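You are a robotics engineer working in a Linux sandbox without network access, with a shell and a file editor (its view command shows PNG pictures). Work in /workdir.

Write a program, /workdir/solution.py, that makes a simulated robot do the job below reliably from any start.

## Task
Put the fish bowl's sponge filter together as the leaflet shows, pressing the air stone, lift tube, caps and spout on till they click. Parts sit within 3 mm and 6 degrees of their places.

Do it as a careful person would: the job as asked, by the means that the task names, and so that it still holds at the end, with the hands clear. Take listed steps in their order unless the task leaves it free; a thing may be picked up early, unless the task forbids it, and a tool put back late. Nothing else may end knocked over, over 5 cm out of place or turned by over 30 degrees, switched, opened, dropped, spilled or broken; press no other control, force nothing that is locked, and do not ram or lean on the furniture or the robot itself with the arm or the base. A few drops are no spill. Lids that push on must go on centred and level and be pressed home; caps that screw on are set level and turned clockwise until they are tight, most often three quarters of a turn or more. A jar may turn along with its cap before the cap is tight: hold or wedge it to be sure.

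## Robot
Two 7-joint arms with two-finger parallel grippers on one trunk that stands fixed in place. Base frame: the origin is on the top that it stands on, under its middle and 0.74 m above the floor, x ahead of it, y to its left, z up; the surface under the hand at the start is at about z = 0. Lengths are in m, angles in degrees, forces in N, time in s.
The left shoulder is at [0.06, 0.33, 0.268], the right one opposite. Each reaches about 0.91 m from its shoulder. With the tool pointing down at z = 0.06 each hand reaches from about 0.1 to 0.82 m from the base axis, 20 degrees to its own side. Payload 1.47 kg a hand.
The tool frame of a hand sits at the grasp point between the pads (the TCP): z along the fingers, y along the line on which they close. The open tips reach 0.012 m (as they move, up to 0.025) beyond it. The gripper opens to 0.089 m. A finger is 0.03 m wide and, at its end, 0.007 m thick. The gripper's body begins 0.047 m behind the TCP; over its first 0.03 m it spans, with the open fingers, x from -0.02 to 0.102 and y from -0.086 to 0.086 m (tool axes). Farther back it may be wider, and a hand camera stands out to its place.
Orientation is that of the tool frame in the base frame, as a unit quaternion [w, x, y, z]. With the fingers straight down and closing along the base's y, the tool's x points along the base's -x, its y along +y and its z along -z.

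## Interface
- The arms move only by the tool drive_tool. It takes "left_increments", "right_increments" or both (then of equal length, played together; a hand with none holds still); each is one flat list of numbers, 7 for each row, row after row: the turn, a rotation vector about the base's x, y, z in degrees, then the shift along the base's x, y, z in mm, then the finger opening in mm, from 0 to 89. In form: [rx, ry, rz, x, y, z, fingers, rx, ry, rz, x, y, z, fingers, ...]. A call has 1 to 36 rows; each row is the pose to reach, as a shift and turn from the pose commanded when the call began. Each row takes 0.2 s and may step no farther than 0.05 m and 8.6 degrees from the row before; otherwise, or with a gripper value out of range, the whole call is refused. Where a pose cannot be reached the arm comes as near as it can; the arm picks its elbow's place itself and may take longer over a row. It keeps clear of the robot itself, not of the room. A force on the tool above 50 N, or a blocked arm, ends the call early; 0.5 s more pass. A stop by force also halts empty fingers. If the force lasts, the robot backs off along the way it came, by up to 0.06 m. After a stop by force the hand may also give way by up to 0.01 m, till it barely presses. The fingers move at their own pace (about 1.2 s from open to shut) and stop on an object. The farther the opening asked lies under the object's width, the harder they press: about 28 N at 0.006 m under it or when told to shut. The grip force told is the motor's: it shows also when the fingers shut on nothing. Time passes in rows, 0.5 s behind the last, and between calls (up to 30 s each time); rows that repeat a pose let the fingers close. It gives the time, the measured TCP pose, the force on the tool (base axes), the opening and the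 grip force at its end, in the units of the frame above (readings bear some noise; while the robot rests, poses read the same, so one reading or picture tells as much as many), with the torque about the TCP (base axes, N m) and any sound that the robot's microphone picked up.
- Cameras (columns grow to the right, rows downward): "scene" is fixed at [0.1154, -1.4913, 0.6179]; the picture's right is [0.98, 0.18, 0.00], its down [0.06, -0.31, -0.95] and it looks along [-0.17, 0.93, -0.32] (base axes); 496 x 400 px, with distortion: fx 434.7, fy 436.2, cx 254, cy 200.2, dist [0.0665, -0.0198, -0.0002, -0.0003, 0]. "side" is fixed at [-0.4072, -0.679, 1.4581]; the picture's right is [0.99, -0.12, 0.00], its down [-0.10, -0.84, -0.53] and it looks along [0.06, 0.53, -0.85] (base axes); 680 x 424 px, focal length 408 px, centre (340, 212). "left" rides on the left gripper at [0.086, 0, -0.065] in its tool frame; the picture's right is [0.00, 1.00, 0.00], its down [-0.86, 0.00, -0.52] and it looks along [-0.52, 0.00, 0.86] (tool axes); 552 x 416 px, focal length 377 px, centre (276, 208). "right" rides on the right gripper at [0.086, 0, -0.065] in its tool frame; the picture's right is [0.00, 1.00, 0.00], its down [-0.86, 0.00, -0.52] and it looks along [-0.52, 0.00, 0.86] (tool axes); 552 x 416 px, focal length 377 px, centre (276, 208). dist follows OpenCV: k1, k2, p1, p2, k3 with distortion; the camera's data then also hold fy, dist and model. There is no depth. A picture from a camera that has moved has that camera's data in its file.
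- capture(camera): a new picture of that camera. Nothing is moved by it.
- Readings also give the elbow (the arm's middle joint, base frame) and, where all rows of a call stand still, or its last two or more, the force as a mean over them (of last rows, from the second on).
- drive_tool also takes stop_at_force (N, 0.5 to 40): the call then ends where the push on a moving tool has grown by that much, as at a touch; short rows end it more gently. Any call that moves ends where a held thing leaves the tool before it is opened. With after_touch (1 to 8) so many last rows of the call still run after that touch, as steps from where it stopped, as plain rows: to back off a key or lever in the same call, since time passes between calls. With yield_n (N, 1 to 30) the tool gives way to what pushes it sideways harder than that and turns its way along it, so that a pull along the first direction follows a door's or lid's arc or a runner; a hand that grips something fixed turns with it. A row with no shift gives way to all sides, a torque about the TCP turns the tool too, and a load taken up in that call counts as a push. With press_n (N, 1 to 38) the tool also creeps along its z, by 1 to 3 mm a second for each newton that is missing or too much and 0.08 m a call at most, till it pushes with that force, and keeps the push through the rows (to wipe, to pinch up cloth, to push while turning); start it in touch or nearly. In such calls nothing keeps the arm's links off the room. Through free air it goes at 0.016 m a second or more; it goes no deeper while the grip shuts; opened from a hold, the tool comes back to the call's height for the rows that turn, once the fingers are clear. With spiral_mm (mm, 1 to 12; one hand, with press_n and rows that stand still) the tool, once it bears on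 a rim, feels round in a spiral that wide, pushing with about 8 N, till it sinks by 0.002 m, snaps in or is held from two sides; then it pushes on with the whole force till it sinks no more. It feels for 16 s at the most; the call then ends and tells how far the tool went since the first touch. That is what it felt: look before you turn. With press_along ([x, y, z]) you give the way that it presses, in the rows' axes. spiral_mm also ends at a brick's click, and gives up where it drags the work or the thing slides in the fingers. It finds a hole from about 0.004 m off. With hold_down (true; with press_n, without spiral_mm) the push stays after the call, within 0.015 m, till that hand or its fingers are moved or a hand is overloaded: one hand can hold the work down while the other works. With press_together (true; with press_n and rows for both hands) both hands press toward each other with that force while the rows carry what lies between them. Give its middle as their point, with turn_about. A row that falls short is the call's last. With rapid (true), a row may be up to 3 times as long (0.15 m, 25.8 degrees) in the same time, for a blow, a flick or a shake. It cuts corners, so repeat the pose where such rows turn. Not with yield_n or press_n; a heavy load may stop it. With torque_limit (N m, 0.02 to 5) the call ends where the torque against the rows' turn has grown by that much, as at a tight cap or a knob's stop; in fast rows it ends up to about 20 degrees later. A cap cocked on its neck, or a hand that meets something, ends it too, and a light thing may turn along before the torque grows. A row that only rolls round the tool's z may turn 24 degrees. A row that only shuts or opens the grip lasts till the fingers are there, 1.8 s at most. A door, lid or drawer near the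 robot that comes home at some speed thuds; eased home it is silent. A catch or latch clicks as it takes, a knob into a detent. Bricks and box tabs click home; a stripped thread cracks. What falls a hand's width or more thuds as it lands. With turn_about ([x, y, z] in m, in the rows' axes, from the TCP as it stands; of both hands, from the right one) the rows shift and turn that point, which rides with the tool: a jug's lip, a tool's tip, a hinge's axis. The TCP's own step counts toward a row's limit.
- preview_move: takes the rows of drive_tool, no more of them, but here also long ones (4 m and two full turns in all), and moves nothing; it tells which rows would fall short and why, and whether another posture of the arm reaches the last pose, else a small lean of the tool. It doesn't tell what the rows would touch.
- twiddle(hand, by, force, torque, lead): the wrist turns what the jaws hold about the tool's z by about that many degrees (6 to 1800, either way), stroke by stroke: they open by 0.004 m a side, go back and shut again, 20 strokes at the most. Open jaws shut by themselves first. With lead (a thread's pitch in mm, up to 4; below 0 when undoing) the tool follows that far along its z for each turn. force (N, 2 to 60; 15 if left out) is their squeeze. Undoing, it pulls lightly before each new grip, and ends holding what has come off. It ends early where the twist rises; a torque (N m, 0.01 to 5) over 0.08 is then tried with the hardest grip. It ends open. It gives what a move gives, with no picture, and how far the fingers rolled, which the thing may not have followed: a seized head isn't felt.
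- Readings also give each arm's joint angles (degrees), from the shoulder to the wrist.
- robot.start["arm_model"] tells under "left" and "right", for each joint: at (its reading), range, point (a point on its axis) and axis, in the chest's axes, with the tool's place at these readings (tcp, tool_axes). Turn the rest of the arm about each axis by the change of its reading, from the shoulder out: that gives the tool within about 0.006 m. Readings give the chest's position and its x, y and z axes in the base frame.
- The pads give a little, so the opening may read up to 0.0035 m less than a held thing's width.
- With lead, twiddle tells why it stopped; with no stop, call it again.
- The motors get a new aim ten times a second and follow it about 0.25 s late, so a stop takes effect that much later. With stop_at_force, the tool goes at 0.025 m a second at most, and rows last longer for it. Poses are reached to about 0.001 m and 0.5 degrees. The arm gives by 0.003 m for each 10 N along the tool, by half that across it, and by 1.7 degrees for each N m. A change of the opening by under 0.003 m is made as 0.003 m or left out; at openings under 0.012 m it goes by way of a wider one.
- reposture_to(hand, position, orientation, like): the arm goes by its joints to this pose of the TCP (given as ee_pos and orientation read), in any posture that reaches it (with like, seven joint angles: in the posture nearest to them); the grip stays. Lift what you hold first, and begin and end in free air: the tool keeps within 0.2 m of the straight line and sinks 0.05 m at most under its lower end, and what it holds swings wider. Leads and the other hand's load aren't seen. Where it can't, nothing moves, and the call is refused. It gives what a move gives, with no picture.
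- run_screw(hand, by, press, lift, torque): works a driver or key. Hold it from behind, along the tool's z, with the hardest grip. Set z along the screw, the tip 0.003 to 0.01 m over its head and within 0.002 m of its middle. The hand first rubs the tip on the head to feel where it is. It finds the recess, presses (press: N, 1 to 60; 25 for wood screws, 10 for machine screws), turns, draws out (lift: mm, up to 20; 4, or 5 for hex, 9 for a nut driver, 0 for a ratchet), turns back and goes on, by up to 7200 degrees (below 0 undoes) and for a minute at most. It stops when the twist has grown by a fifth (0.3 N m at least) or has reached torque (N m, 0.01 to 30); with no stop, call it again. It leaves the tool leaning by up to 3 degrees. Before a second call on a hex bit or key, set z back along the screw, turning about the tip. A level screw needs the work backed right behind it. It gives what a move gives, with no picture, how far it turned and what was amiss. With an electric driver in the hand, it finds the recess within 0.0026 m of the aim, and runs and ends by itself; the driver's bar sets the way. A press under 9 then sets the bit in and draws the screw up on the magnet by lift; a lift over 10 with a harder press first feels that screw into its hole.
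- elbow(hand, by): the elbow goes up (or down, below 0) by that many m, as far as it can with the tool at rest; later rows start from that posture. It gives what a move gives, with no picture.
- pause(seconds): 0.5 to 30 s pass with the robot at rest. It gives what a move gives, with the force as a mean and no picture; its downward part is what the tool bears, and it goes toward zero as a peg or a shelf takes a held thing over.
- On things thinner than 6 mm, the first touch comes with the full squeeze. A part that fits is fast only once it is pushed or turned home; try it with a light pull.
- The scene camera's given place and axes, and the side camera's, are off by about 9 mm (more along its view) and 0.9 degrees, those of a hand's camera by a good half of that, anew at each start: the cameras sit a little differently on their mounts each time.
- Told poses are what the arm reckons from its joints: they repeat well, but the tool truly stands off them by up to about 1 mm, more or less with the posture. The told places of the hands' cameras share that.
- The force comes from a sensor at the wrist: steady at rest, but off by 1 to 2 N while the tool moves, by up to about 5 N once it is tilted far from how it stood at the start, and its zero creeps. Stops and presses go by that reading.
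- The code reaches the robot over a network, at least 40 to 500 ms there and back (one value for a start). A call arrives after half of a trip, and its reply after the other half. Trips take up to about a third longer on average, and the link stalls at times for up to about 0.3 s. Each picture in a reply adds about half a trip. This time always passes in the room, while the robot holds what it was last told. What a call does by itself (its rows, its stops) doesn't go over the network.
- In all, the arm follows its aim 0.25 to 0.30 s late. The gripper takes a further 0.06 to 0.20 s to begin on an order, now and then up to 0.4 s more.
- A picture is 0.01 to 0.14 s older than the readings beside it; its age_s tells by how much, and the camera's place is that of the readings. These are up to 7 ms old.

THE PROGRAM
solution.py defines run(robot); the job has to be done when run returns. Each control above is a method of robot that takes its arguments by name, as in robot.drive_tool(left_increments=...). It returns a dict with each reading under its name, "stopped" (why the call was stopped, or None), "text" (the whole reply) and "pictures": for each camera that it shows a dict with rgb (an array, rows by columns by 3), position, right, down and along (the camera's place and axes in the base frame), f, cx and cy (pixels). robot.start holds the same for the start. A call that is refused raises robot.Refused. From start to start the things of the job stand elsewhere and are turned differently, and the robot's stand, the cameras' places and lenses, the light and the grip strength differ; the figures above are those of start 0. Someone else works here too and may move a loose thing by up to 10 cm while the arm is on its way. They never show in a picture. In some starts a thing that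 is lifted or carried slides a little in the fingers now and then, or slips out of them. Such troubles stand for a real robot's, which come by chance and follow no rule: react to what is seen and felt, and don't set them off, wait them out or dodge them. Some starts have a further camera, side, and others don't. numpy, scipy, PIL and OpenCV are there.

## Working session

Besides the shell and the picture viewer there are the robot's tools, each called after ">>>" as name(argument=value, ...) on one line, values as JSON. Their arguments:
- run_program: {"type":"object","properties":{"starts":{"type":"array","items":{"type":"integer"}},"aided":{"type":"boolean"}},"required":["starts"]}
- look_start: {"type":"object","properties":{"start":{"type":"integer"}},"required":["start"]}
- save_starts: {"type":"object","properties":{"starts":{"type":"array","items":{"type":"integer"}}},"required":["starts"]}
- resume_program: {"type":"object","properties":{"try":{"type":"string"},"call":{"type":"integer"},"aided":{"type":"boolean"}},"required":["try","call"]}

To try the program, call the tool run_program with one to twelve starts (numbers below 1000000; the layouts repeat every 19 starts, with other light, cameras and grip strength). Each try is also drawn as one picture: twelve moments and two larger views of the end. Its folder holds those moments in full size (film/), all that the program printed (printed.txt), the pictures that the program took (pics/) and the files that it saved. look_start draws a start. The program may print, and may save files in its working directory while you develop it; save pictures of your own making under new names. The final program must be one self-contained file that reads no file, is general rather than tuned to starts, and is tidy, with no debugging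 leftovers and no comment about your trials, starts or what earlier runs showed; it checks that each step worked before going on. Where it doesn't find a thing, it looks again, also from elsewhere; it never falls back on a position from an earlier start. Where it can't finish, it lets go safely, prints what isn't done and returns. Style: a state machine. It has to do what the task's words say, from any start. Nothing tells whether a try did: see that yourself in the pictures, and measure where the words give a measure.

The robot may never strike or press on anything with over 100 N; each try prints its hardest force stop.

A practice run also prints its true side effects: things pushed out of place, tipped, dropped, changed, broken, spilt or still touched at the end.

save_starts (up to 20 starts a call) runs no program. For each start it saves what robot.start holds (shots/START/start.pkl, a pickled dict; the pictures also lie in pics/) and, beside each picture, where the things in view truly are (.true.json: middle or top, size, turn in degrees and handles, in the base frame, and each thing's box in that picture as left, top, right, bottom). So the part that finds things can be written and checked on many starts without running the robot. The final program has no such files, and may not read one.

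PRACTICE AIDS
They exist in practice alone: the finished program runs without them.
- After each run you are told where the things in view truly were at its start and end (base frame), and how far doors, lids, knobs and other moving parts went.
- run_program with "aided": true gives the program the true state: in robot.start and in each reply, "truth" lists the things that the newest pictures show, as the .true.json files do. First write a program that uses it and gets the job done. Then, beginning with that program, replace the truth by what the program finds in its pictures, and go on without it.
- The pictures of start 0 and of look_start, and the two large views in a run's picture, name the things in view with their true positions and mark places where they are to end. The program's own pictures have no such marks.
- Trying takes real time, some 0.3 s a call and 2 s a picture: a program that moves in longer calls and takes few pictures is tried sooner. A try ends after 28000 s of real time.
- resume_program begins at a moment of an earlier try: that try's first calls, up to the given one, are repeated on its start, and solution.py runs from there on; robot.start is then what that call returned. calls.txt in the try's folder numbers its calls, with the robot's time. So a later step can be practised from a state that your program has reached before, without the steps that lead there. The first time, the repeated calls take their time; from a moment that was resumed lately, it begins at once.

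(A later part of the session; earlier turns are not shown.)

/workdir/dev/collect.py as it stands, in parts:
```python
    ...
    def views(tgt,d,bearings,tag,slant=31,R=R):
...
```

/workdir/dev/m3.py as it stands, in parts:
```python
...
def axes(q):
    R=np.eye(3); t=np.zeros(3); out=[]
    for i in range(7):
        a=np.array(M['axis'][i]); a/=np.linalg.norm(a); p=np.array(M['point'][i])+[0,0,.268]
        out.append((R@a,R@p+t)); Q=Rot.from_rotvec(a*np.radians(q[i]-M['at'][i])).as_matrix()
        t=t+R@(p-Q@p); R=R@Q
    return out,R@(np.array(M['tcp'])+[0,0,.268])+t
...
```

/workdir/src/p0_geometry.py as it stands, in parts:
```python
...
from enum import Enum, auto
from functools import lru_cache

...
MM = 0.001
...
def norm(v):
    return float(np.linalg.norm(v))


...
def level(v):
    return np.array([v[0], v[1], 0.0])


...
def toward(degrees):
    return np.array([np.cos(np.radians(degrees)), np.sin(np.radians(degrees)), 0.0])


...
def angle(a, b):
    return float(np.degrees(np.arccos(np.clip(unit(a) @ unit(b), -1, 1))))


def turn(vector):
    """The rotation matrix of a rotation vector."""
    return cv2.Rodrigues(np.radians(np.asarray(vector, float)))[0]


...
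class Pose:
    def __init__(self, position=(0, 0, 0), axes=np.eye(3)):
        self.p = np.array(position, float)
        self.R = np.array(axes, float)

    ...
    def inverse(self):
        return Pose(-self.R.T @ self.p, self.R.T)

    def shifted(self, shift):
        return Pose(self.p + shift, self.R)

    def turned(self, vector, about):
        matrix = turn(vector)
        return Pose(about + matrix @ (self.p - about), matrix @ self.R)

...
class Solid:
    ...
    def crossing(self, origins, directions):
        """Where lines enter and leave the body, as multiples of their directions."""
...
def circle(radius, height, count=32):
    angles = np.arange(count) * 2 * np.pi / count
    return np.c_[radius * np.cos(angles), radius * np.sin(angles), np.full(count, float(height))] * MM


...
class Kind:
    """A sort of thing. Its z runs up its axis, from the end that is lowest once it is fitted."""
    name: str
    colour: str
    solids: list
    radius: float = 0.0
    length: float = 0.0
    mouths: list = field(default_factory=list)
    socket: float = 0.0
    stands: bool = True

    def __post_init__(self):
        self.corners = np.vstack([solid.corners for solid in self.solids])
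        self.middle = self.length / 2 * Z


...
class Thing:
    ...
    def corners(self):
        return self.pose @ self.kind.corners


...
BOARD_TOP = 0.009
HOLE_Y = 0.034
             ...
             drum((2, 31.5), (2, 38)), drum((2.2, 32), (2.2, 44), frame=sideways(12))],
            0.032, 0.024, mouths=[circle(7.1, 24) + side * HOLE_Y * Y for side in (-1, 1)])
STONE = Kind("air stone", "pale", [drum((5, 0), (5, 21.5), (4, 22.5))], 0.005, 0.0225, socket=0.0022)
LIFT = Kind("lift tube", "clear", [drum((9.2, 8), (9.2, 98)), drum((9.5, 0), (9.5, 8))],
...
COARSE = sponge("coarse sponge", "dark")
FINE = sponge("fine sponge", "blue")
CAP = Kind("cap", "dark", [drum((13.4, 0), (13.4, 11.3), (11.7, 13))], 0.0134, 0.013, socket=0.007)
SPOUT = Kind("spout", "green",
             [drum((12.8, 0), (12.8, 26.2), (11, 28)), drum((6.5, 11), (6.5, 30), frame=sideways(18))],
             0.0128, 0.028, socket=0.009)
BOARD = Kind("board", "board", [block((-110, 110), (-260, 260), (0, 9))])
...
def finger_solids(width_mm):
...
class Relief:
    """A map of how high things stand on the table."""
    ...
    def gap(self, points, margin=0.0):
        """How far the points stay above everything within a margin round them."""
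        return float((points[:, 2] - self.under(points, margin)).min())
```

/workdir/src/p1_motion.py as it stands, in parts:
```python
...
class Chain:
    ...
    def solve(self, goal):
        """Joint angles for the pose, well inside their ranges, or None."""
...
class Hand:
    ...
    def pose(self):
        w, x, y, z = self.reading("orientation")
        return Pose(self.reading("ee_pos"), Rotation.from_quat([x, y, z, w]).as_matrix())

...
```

View /workdir/pics/a.png

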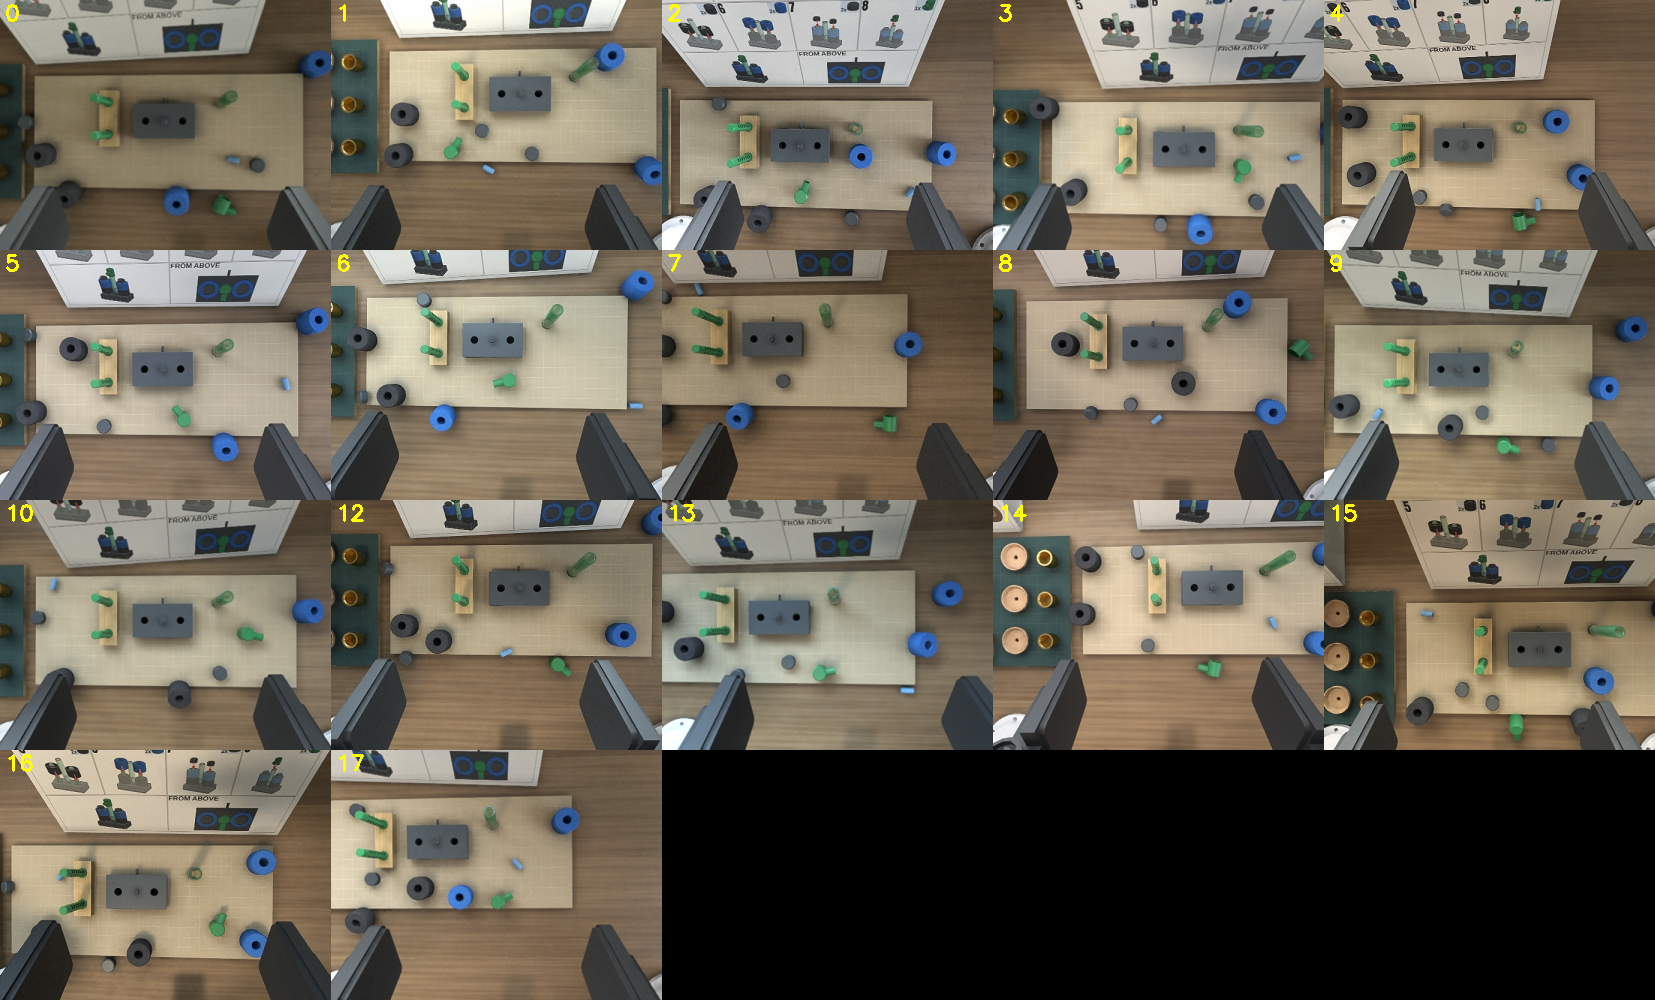

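```bash
cd /workdir; cat > src/p2_vision.py <<'E'
# ---------------------------------------------------------------- pictures

# Colours as log(red / green), log(blue / green) and log(green), each less that of the bare board.
SHADES = [
    ("board", 0.0, 0.0, 0.05), ("board", -0.07, 0.04, -0.2), ("board", 0.08, -0.15, 0.1),
    ("table", 0.08, -0.04, -0.5), ("table", 0.03, -0.01, -1.1), ("table", 0.25, -0.4, -0.6),
    ("table", -0.05, 0.02, -0.7), ("paper", -0.06, 0.14, 0.15), ("mat", -0.37, 0.17, -0.75),
    ("dark", -0.16, 0.23, -0.5), ("dark", -0.11, 0.21, -1.0), ("dark", -0.09, 0.17, -1.9),
    ("blue", -0.65, 0.69, -0.4), ("blue", -0.6, 0.65, -1.2), ("pale", -0.4, 0.39, -0.05),
    ("pale", -0.38, 0.38, -0.5), ("green", -0.8, -0.22, -0.2), ("green", -0.7, -0.2, -0.9),
    ("clear", -0.36, -0.12, -0.3), ("clear", -0.4, -0.14, -0.9),
]
BOARD_SHADE = np.array([0.08, -0.18, 5.08])
ALIKE = {"green": ("green", "clear"), "clear": ("green", "clear")}


def camera_pose(picture):
    u, _, v = np.linalg.svd(np.array([picture[key] for key in ("right", "down", "along")], float).T)
    return Pose(picture["position"], u @ v)


def pick(image, pixels, method=cv2.INTER_LINEAR):
    """Values of an image at pixel places that are given as rows by columns by 2."""
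    return cv2.remap(image, np.ascontiguousarray(pixels, np.float32), None, method,
                     borderMode=cv2.BORDER_REPLICATE)


class View:
    """A picture of a hand's camera, with where it was taken from."""

    def __init__(self, picture, hand):
        self.hand = hand
        self.tool = camera_pose(picture) @ hand.told_mount.inverse()
        self.focal = float(picture["f"])
        self.centre = np.array([picture["cx"], picture["cy"]], float) - 0.5
        self.image = cv2.GaussianBlur(np.asarray(picture["rgb"], np.float32), (0, 0), 0.7)
        self.size = np.array(self.image.shape[1::-1])
        self.fingers = Thing(Kind("fingers", "dark", finger_solids(round(hand.width / MM))), self.tool)
        self.shares = {}

    @property
    def camera(self):
        return self.tool @ self.hand.mount

    def project(self, points):
        local = self.camera.inverse() @ points
        return local[..., :2] / np.maximum(local[..., 2:], 0.01) * self.focal + self.centre

    def rays(self, pixels):
        return np.c_[(pixels - self.centre) / self.focal, np.ones(len(pixels))] @ self.camera.R.T

    def shows(self, pixels, border=3):
        return ((pixels > border) & (pixels < self.size - 1 - border)).all(-1)

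    def board_tint(self, board):
        """The gains that give the bare board its usual colour in this camera."""
        grid = np.array(list(itertools.product(np.linspace(-0.1, 0.1, 30), np.linspace(-0.2, 0.2, 60), [0])))
        pixels = self.project(board.pose @ grid + BOARD_TOP * Z)
        colours = pick(self.image, pixels[self.shows(pixels)][None])[0]
        colours = colours[colours[:, 0] >= np.percentile(colours[:, 0], 45)]
        return np.exp(BOARD_SHADE[2] + np.array([BOARD_SHADE[0], 0, BOARD_SHADE[1]])) / np.median(colours, 0)

    @cached_property
    def labels(self):
        red, green, blue = cv2.split(np.log(cv2.GaussianBlur(self.image, (0, 0), 0.7) * self.hand.tint + 4))
        weights = np.array([1, 1, 0.2], np.float32)
        shade = (np.dstack([red - green, blue - green, green]) - BOARD_SHADE).astype(np.float32) * weights
        known = np.array([row[1:] for row in SHADES], np.float32) * weights
        return (shade @ known.T - (known ** 2).sum(1) / 2).argmax(-1)

    def share(self, colour):
        """How surely each pixel has this colour, from 0 to 1."""
        if colour not in self.shares:
            wanted = np.array([row[0] in ALIKE.get(colour, (colour,)) for row in SHADES], np.float32)
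            self.shares[colour] = cv2.GaussianBlur(wanted[self.labels], (0, 0), 0.7)
        return self.shares[colour]

    def mask(self, things, grow=0):
        """The pixels that things cover."""
        mask = np.zeros(self.image.shape[:2], np.uint8)
        for thing in things:
            for solid in thing.kind.solids:
                hull = cv2.convexHull((self.project(thing.pose @ solid.corners) * 8).astype(np.int32))
                cv2.fillConvexPoly(mask, hull, 1, shift=3)
        return cv2.dilate(mask, np.ones((2 * grow + 1,) * 2, np.uint8)) > 0

    def depths(self, rays, things):
        """The depth at which each ray first meets one of the things."""
        depths = np.full(len(rays), np.inf)
        eye, lengths = self.camera.p, np.linalg.norm(rays, axis=1)
        for thing in things:
            back = thing.pose.inverse()
            origin, local = back @ eye, rays @ back.R.T
            for solid in thing.kind.solids:
                way = solid.middle - origin
                near = np.flatnonzero(way @ way - (local @ way / lengths) ** 2 < solid.radius ** 2)
                if len(near):
                    enter, leave = solid.crossing(origin, local[near])
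                    depths[near] = np.minimum(depths[near], np.where((enter < leave) & (enter > 0), enter, np.inf))
        return depths

    def contour(self, corners, spacing):
        """Points round the picture of a convex figure, with the outward normals there."""
        pixels = self.project(corners)
        ring = cv2.convexHull(pixels.astype(np.float32), returnPoints=False)[:, 0]
        ring = np.r_[ring, ring[0]]
        sides = np.diff(pixels[ring], axis=0)
        marks = np.r_[0, np.cumsum(np.linalg.norm(sides, axis=1) + 1e-9)]
        count = int(np.clip(marks[-1] / spacing, 10, 120))
        spots = (np.arange(count) + 0.5) * marks[-1] / count
        k = np.searchsorted(marks, spots) - 1
        shares = ((spots - marks[k]) / (marks[k + 1] - marks[k]))[:, None]
        points = corners[ring[k]] * (1 - shares) + corners[ring[k + 1]] * shares
        return points, sides[k][:, ::-1] * [1, -1] / (marks[k + 1] - marks[k])[:, None]

    def outline(self, thing, others):
        """The visible edges of a thing: points, normals, and which of them lie on its silhouette."""
        figures = [(solid.corners, True) for solid in thing.kind.solids] + [(r, False) for r in thing.kind.rims]
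        pieces = [(*self.contour(thing.pose @ corners, 3.5), outer) for corners, outer in figures]
        points, normals = (np.vstack([piece[k] for piece in pieces]) for k in (0, 1))
        outer = np.concatenate([np.full(len(piece[0]), piece[2]) for piece in pieces])
        pixels, depths = self.project(points), (self.camera.inverse() @ points)[:, 2]
        beside = self.rays(pixels + np.where(outer, 1.5, 6)[:, None] * normals)
        own = self.depths(beside, [thing])
        keep = self.shows(pixels) & np.where(outer, np.isinf(own), np.abs(own - depths) < 0.012)
        for rays in (beside, self.rays(pixels - 2 * normals)):
            keep &= self.depths(rays, others) > depths - 0.003
        for shift in (-4, 4):
            keep &= self.depths(self.rays(pixels + shift * normals), [self.fingers]) > depths + 0.012
        return points[keep], normals[keep], outer[keep]

    def edges(self, pixels, normals, outer, colour, radius):
        """How far along each normal the likeliest edge lies, and whether there is one."""
        steps = np.arange(-radius - 3, radius + 3.01, 0.5)
        lines = pixels[:, None] + steps[None, :, None] * normals[:, None]
        along = (normals[:, ::-1] * [1, -1])[:, None]
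        profile = sum(pick(self.image, lines + k * along, cv2.INTER_CUBIC) for k in (-1, 0, 1)) / 3
        slope = np.linalg.norm((profile[:, 2:] - profile[:, :-2]) * self.hand.tint, axis=2)[:, 3:-3]
        share = pick(self.share(colour), lines)
        border = np.where(outer[:, None], (0.2 + share[:, :-10]) * (1.2 - share[:, 10:]), 1)
        peak = (slope[:, 1:-1] >= slope[:, :-2]) & (slope[:, 1:-1] >= slope[:, 2:]) & (slope[:, 1:-1] > 2.5)
        score = peak * np.sqrt(slope[:, 1:-1]) * border * np.exp(-0.5 * (steps[5:-5] / radius) ** 2)
        best, row = score.argmax(1), np.arange(len(pixels))
        before, top, after = (slope[row, best + k] for k in range(3))
        return (steps[5:-5][best] + 0.25 * (before - after) / np.minimum(before - 2 * top + after, -1e-6),
                score.max(1) > 0.3)


def fit(thing, views, others, spread, radii, frame=np.eye(3), calibrate=False):
    """Moves a thing till its edges lie on those in the views. Tells what share of them then do.

    The spread says how far off its pose may be, along and about the frame's axes. The edges are
    sought within each of the radii (pixels) in turn. Calibrating also corrects the camera's mount.
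    """
    hand, count = views[0].hand, 12 + 2 * len(views)
    slack = np.r_[spread[:3], np.radians(spread[3:]), np.repeat([0.005, 0.01], 3) * calibrate,
                  np.full(count - 12, 0.7 if len(views) > 1 else 0)] + 1e-7
    total, support = np.zeros(count), 0.0
    for radius in radii:
        slopes, misses, seen = [], [], 0
        for k, view in enumerate(views):
            points, normals, outer = view.outline(thing, others)
            if len(points) < 5:
                continue
            shift = total[12 + 2 * k:14 + 2 * k]
            miss, found = view.edges(view.project(points) + shift, normals, outer, thing.kind.colour, radius)
            local = view.camera.inverse() @ points
            pull = np.c_[normals, -(normals * local[:, :2]).sum(1) / local[:, 2]] * view.focal / local[:, 2:]
            push = pull @ view.camera.R.T
            rows = np.zeros((len(points), count))
            rows[:, :12] = np.c_[push @ frame, np.cross(points - thing.middle, push) @ frame,
                                 -pull, -np.cross(local, pull)]
            rows[:, 12 + 2 * k:14 + 2 * k] = normals
            slopes.append(rows[found] * slack)
            misses.append(miss[found])
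            seen += len(points)
        if not slopes:
            return 0.0
        slopes, misses, step = np.vstack(slopes), np.concatenate(misses), np.zeros(count)
        for width in (0.7 * radius, 0.4 * radius, 0.3 * radius):
            weighted = slopes.T / (1 + ((misses - slopes @ step) / width) ** 2) / max(1.0, width) ** 2
            step = np.linalg.solve(weighted @ slopes + np.eye(count), weighted @ misses - total / slack)
        support = float((np.abs(misses - slopes @ step) < 0.9).sum() / seen)
        step *= slack
        total += step
        thing.pose = thing.pose.turned(frame @ np.degrees(step[3:6]), thing.middle).shifted(frame @ step[:3])
        if calibrate:
            hand.mount = hand.mount @ Pose(step[6:9], turn(np.degrees(step[9:12])))
    return support


def spread_of(shift, degrees):
    return np.r_[np.broadcast_to(shift, 3), np.broadcast_to(degrees, 3)].astype(float)


class Patch:
    """The pixels round a place in some views, to weigh guesses at how a thing lies there."""

    def __init__(self, kind, middle, views, others):
        self.parts = []
        reach = np.linalg.norm(kind.corners - kind.middle, axis=1).max() + 0.008
        for view in views:
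            distance = norm(middle - view.camera.p)
            hiding = [other for other in others if other.kind.colour in ALIKE.get(kind.colour, (kind.colour,))
                      or (other.kind.colour != "board" and norm(other.middle - view.camera.p) < distance)]
            disc = np.zeros(view.image.shape[:2], np.uint8)
            cv2.circle(disc, view.project(middle).round().astype(int).tolist(),
                       int(1.1 * view.focal * reach / distance), 1, -1)
            valid = np.flatnonzero((disc > 0) & ~view.mask(hiding, 2) & ~view.mask([view.fingers], 6))
            self.parts.append((view, valid, view.share(kind.colour).ravel()[valid]))

    def overlap(self, thing):
        """The pixels that both the guess and the colour cover, over those that either does."""
        both, either = 0.0, 30.0
        for view, valid, share in self.parts:
            covered = view.mask([thing]).ravel()[valid]
            both += share[covered].sum()
            either += covered.sum() + share[~covered].sum()
        return float(both / either)


def resting(kind, axes, place, ground):
    """A thing that lies on the ground in this attitude, its middle over the place."""
    thing = Thing(kind, Pose(level(place) - level(axes @ kind.middle), axes))
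    thing.pose = thing.pose.shifted(-ground.gap(thing.corners) * Z)
    return thing


def attitudes(kind):
    """The ways that a thing may stand or lie."""
    spins = range(0, 360, 30) if kind is SPOUT else [0]
    rolls = (77.5, -77.5) if kind is SPOUT else [0]
    upright = [turn(spin * Z) @ turn(flip * X) for spin in spins for flip in ((0, 180) if kind is SPOUT else [0])]
    lying = [turn(yaw * Z) @ turn(90 * Y) @ turn(roll * Z)
             for yaw in range(0, 360, 20 if kind.stands else 8) for roll in rolls]
    tipped = [turn(30 * toward(yaw)) for yaw in range(0, 360, 60)] if kind in (CAP, COARSE, FINE) else []
    return upright + lying + tipped


def locate(kind, place, views, others, ground, radii, guesses=(), tries=3):
    """The best fit of a thing near a place, with its worth from 0 to 1."""
    starts = [resting(kind, axes, place, ground) for axes in attitudes(kind)]
    patch = Patch(kind, np.mean([start.middle for start in starts], axis=0), views, others)
    starts.sort(key=patch.overlap, reverse=True)
    chosen = [Thing(kind, guess.pose) for guess in guesses]
    for start in starts:
        if len(chosen) < tries + len(guesses) and all(
                angle(start.pose.axis, other.pose.axis) > 25
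                or (kind is SPOUT and angle(start.pose.R[:, 0], other.pose.R[:, 0]) > 50) for other in chosen):
            chosen.append(start)
    results = []
    for thing in chosen:
        support = fit(thing, views, others, spread_of([0.02, 0.02, 0.004], 25), radii)
        afloat = max(0.0, abs(ground.gap(thing.corners)) - 0.004) / 0.05
        results.append((patch.overlap(thing) * (0.6 + 0.4 * support) - afloat, thing))
    worth, thing = max(results, key=lambda result: result[0])
    return thing, worth


def plan_view(views, colour, height, hiding=()):
    """A map of where the views see a colour at this height, and of how many of them look there."""
    places = Relief.places(*np.indices(Relief.SHAPE)) + height * Z
    votes, lookers = np.zeros(Relief.SHAPE, np.float32), np.zeros(Relief.SHAPE, np.float32)
    for view in views:
        pixels = view.project(places)
        hidden = view.mask(hiding, 2) | view.mask([view.fingers], 8 if view.hand.calibrated else 25)
        seen = view.shows(pixels) * pick((~hidden).astype(np.float32), pixels)
        votes += seen * pick(view.share(colour), pixels)
        lookers += seen
    return votes / np.maximum(lookers, 0.5), lookers


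def box_sum(chart, length, breadth):
    """The mean of a map over a box round each cell."""
    return cv2.blur(chart, (int(breadth / Relief.CELL) | 1, int(length / Relief.CELL) | 1))


def peaks(chart, apart, least, most):
    """The places of a map's highest tops."""
    chart, found = chart.copy(), []
    while len(found) < most and chart.max() > least:
        row, column = np.unravel_index(chart.argmax(), chart.shape)
        found.append(Relief.places(row, column))
        cv2.circle(chart, (int(column), int(row)), int(apart / Relief.CELL), 0, -1)
    return found


E
python3 - <<'E'
s=open('src/p0_geometry.py').read()
s=s.replace("from functools import lru_cache","from functools import cached_property, lru_cache")
s=s.replace("    mouths: list =","    rims: list =")
s=s.replace("mouths=[circle(7.1, 24) + side * HOLE_Y * Y for side in (-1, 1)])","\n            rims=[circle(7.1, 24) + side * HOLE_Y * Y for side in (-1, 1)]\n            + [np.array(list(itertools.product((-32, 32), (-57, 57), [24]))) * MM])").replace("0.032, 0.024, \n","0.032, 0.024,\n")
open('src/p0_geometry.py','w').write(s)
E
cat > dev/off.py <<'E'
import pickle,glob,time,numpy as np,cv2,types,sys
from PIL import Image
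exec(''.join(open(f).read() for f in sorted(glob.glob('/workdir/src/p[0-9]_*.py'))))
def load(s):
    L=pickle.load(open(f'/workdir/data/{s}.pkl','rb')); H={}
    for e in L:
        if e['hand'] not in H:
            m=Pose(*e['mount']); H[e['hand']]=types.SimpleNamespace(name=e['hand'],told_mount=m,mount=m,width=e['width'],tint=None,calibrated=False)
        e['v']=View(e['pic'],H[e['hand']])
    return L,H
STARTS=sorted(int(f.split('/')[-1][:-4]) for f in glob.glob('/workdir/data/*.pkl'))
PAL={'board':(230,210,160),'table':(120,80,40),'paper':(255,255,255),'mat':(0,90,90),'dark':(0,0,0),'blue':(0,0,255),'pale':(0,255,255),'green':(0,200,0),'clear':(170,255,0)}
def labelimg(v): return np.array([PAL[r[0]] for r in SHADES],np.uint8)[v.labels]
def crop(v,things,others=(),size=200,half=None,text=''):
    rgb=np.clip(v.image*(v.hand.tint if v.hand.tint is not None else 1),0,255).astype(np.uint8)
    uv=v.project(things[0].corners); c=(uv.max(0)+uv.min(0))/2; h=half or max(14,np.abs(uv-c).max()*1.3); k=size/(2*h)
    im=cv2.warpAffine(rgb,np.array([[k,0,size/2-k*c[0]],[0,k,size/2-k*c[1]]]),(size,size),flags=cv2.INTER_CUBIC)
    for t in things:
        P=v.outline(t,[o for o in others if o is not t])[0]
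        for p in (v.project(P)-c)*k+size/2: cv2.circle(im,(int(p[0]*16),int(p[1]*16)),14,(255,0,0),-1,cv2.LINE_AA,4)
    cv2.putText(im,text,(2,12),0,.42,(255,255,0),1); return im
def sheet(ims,cols,out='/workdir/pics/a.png'):
    ims=list(ims)
    while len(ims)%cols: ims.append(ims[0]*0)
    Image.fromarray(np.vstack([np.hstack(ims[i:i+cols]) for i in range(0,len(ims),cols)])).save(out)
E
cat > dev/v1.py <<'E'
exec(open('/workdir/dev/off.py').read())
ims=[]
for s in (0,2,4,9,13,14,15,16,6):
    L,H=load(s); H['right'].tint=L[1]['v'].board_tint(Thing(BOARD,Pose([.31,.025,0]))); print(s,H['right'].tint.round(2))
    ims.append(labelimg(L[1 if s%2 else 2]['v']))
sheet(ims,3)
E
python3 dev/v1.py
```

```text
0 [1.27 1.29 1.36]
2 [1.09 1.08 1.04]
4 [1.06 1.1  1.17]
9 [0.93 0.91 0.9 ]
13 [1.01 0.93 0.86]
14 [0.81 0.82 0.81]
15 [1.12 1.18 1.31]
16 [0.96 0.99 1.03]
6 [0.85 0.82 0.78]
```

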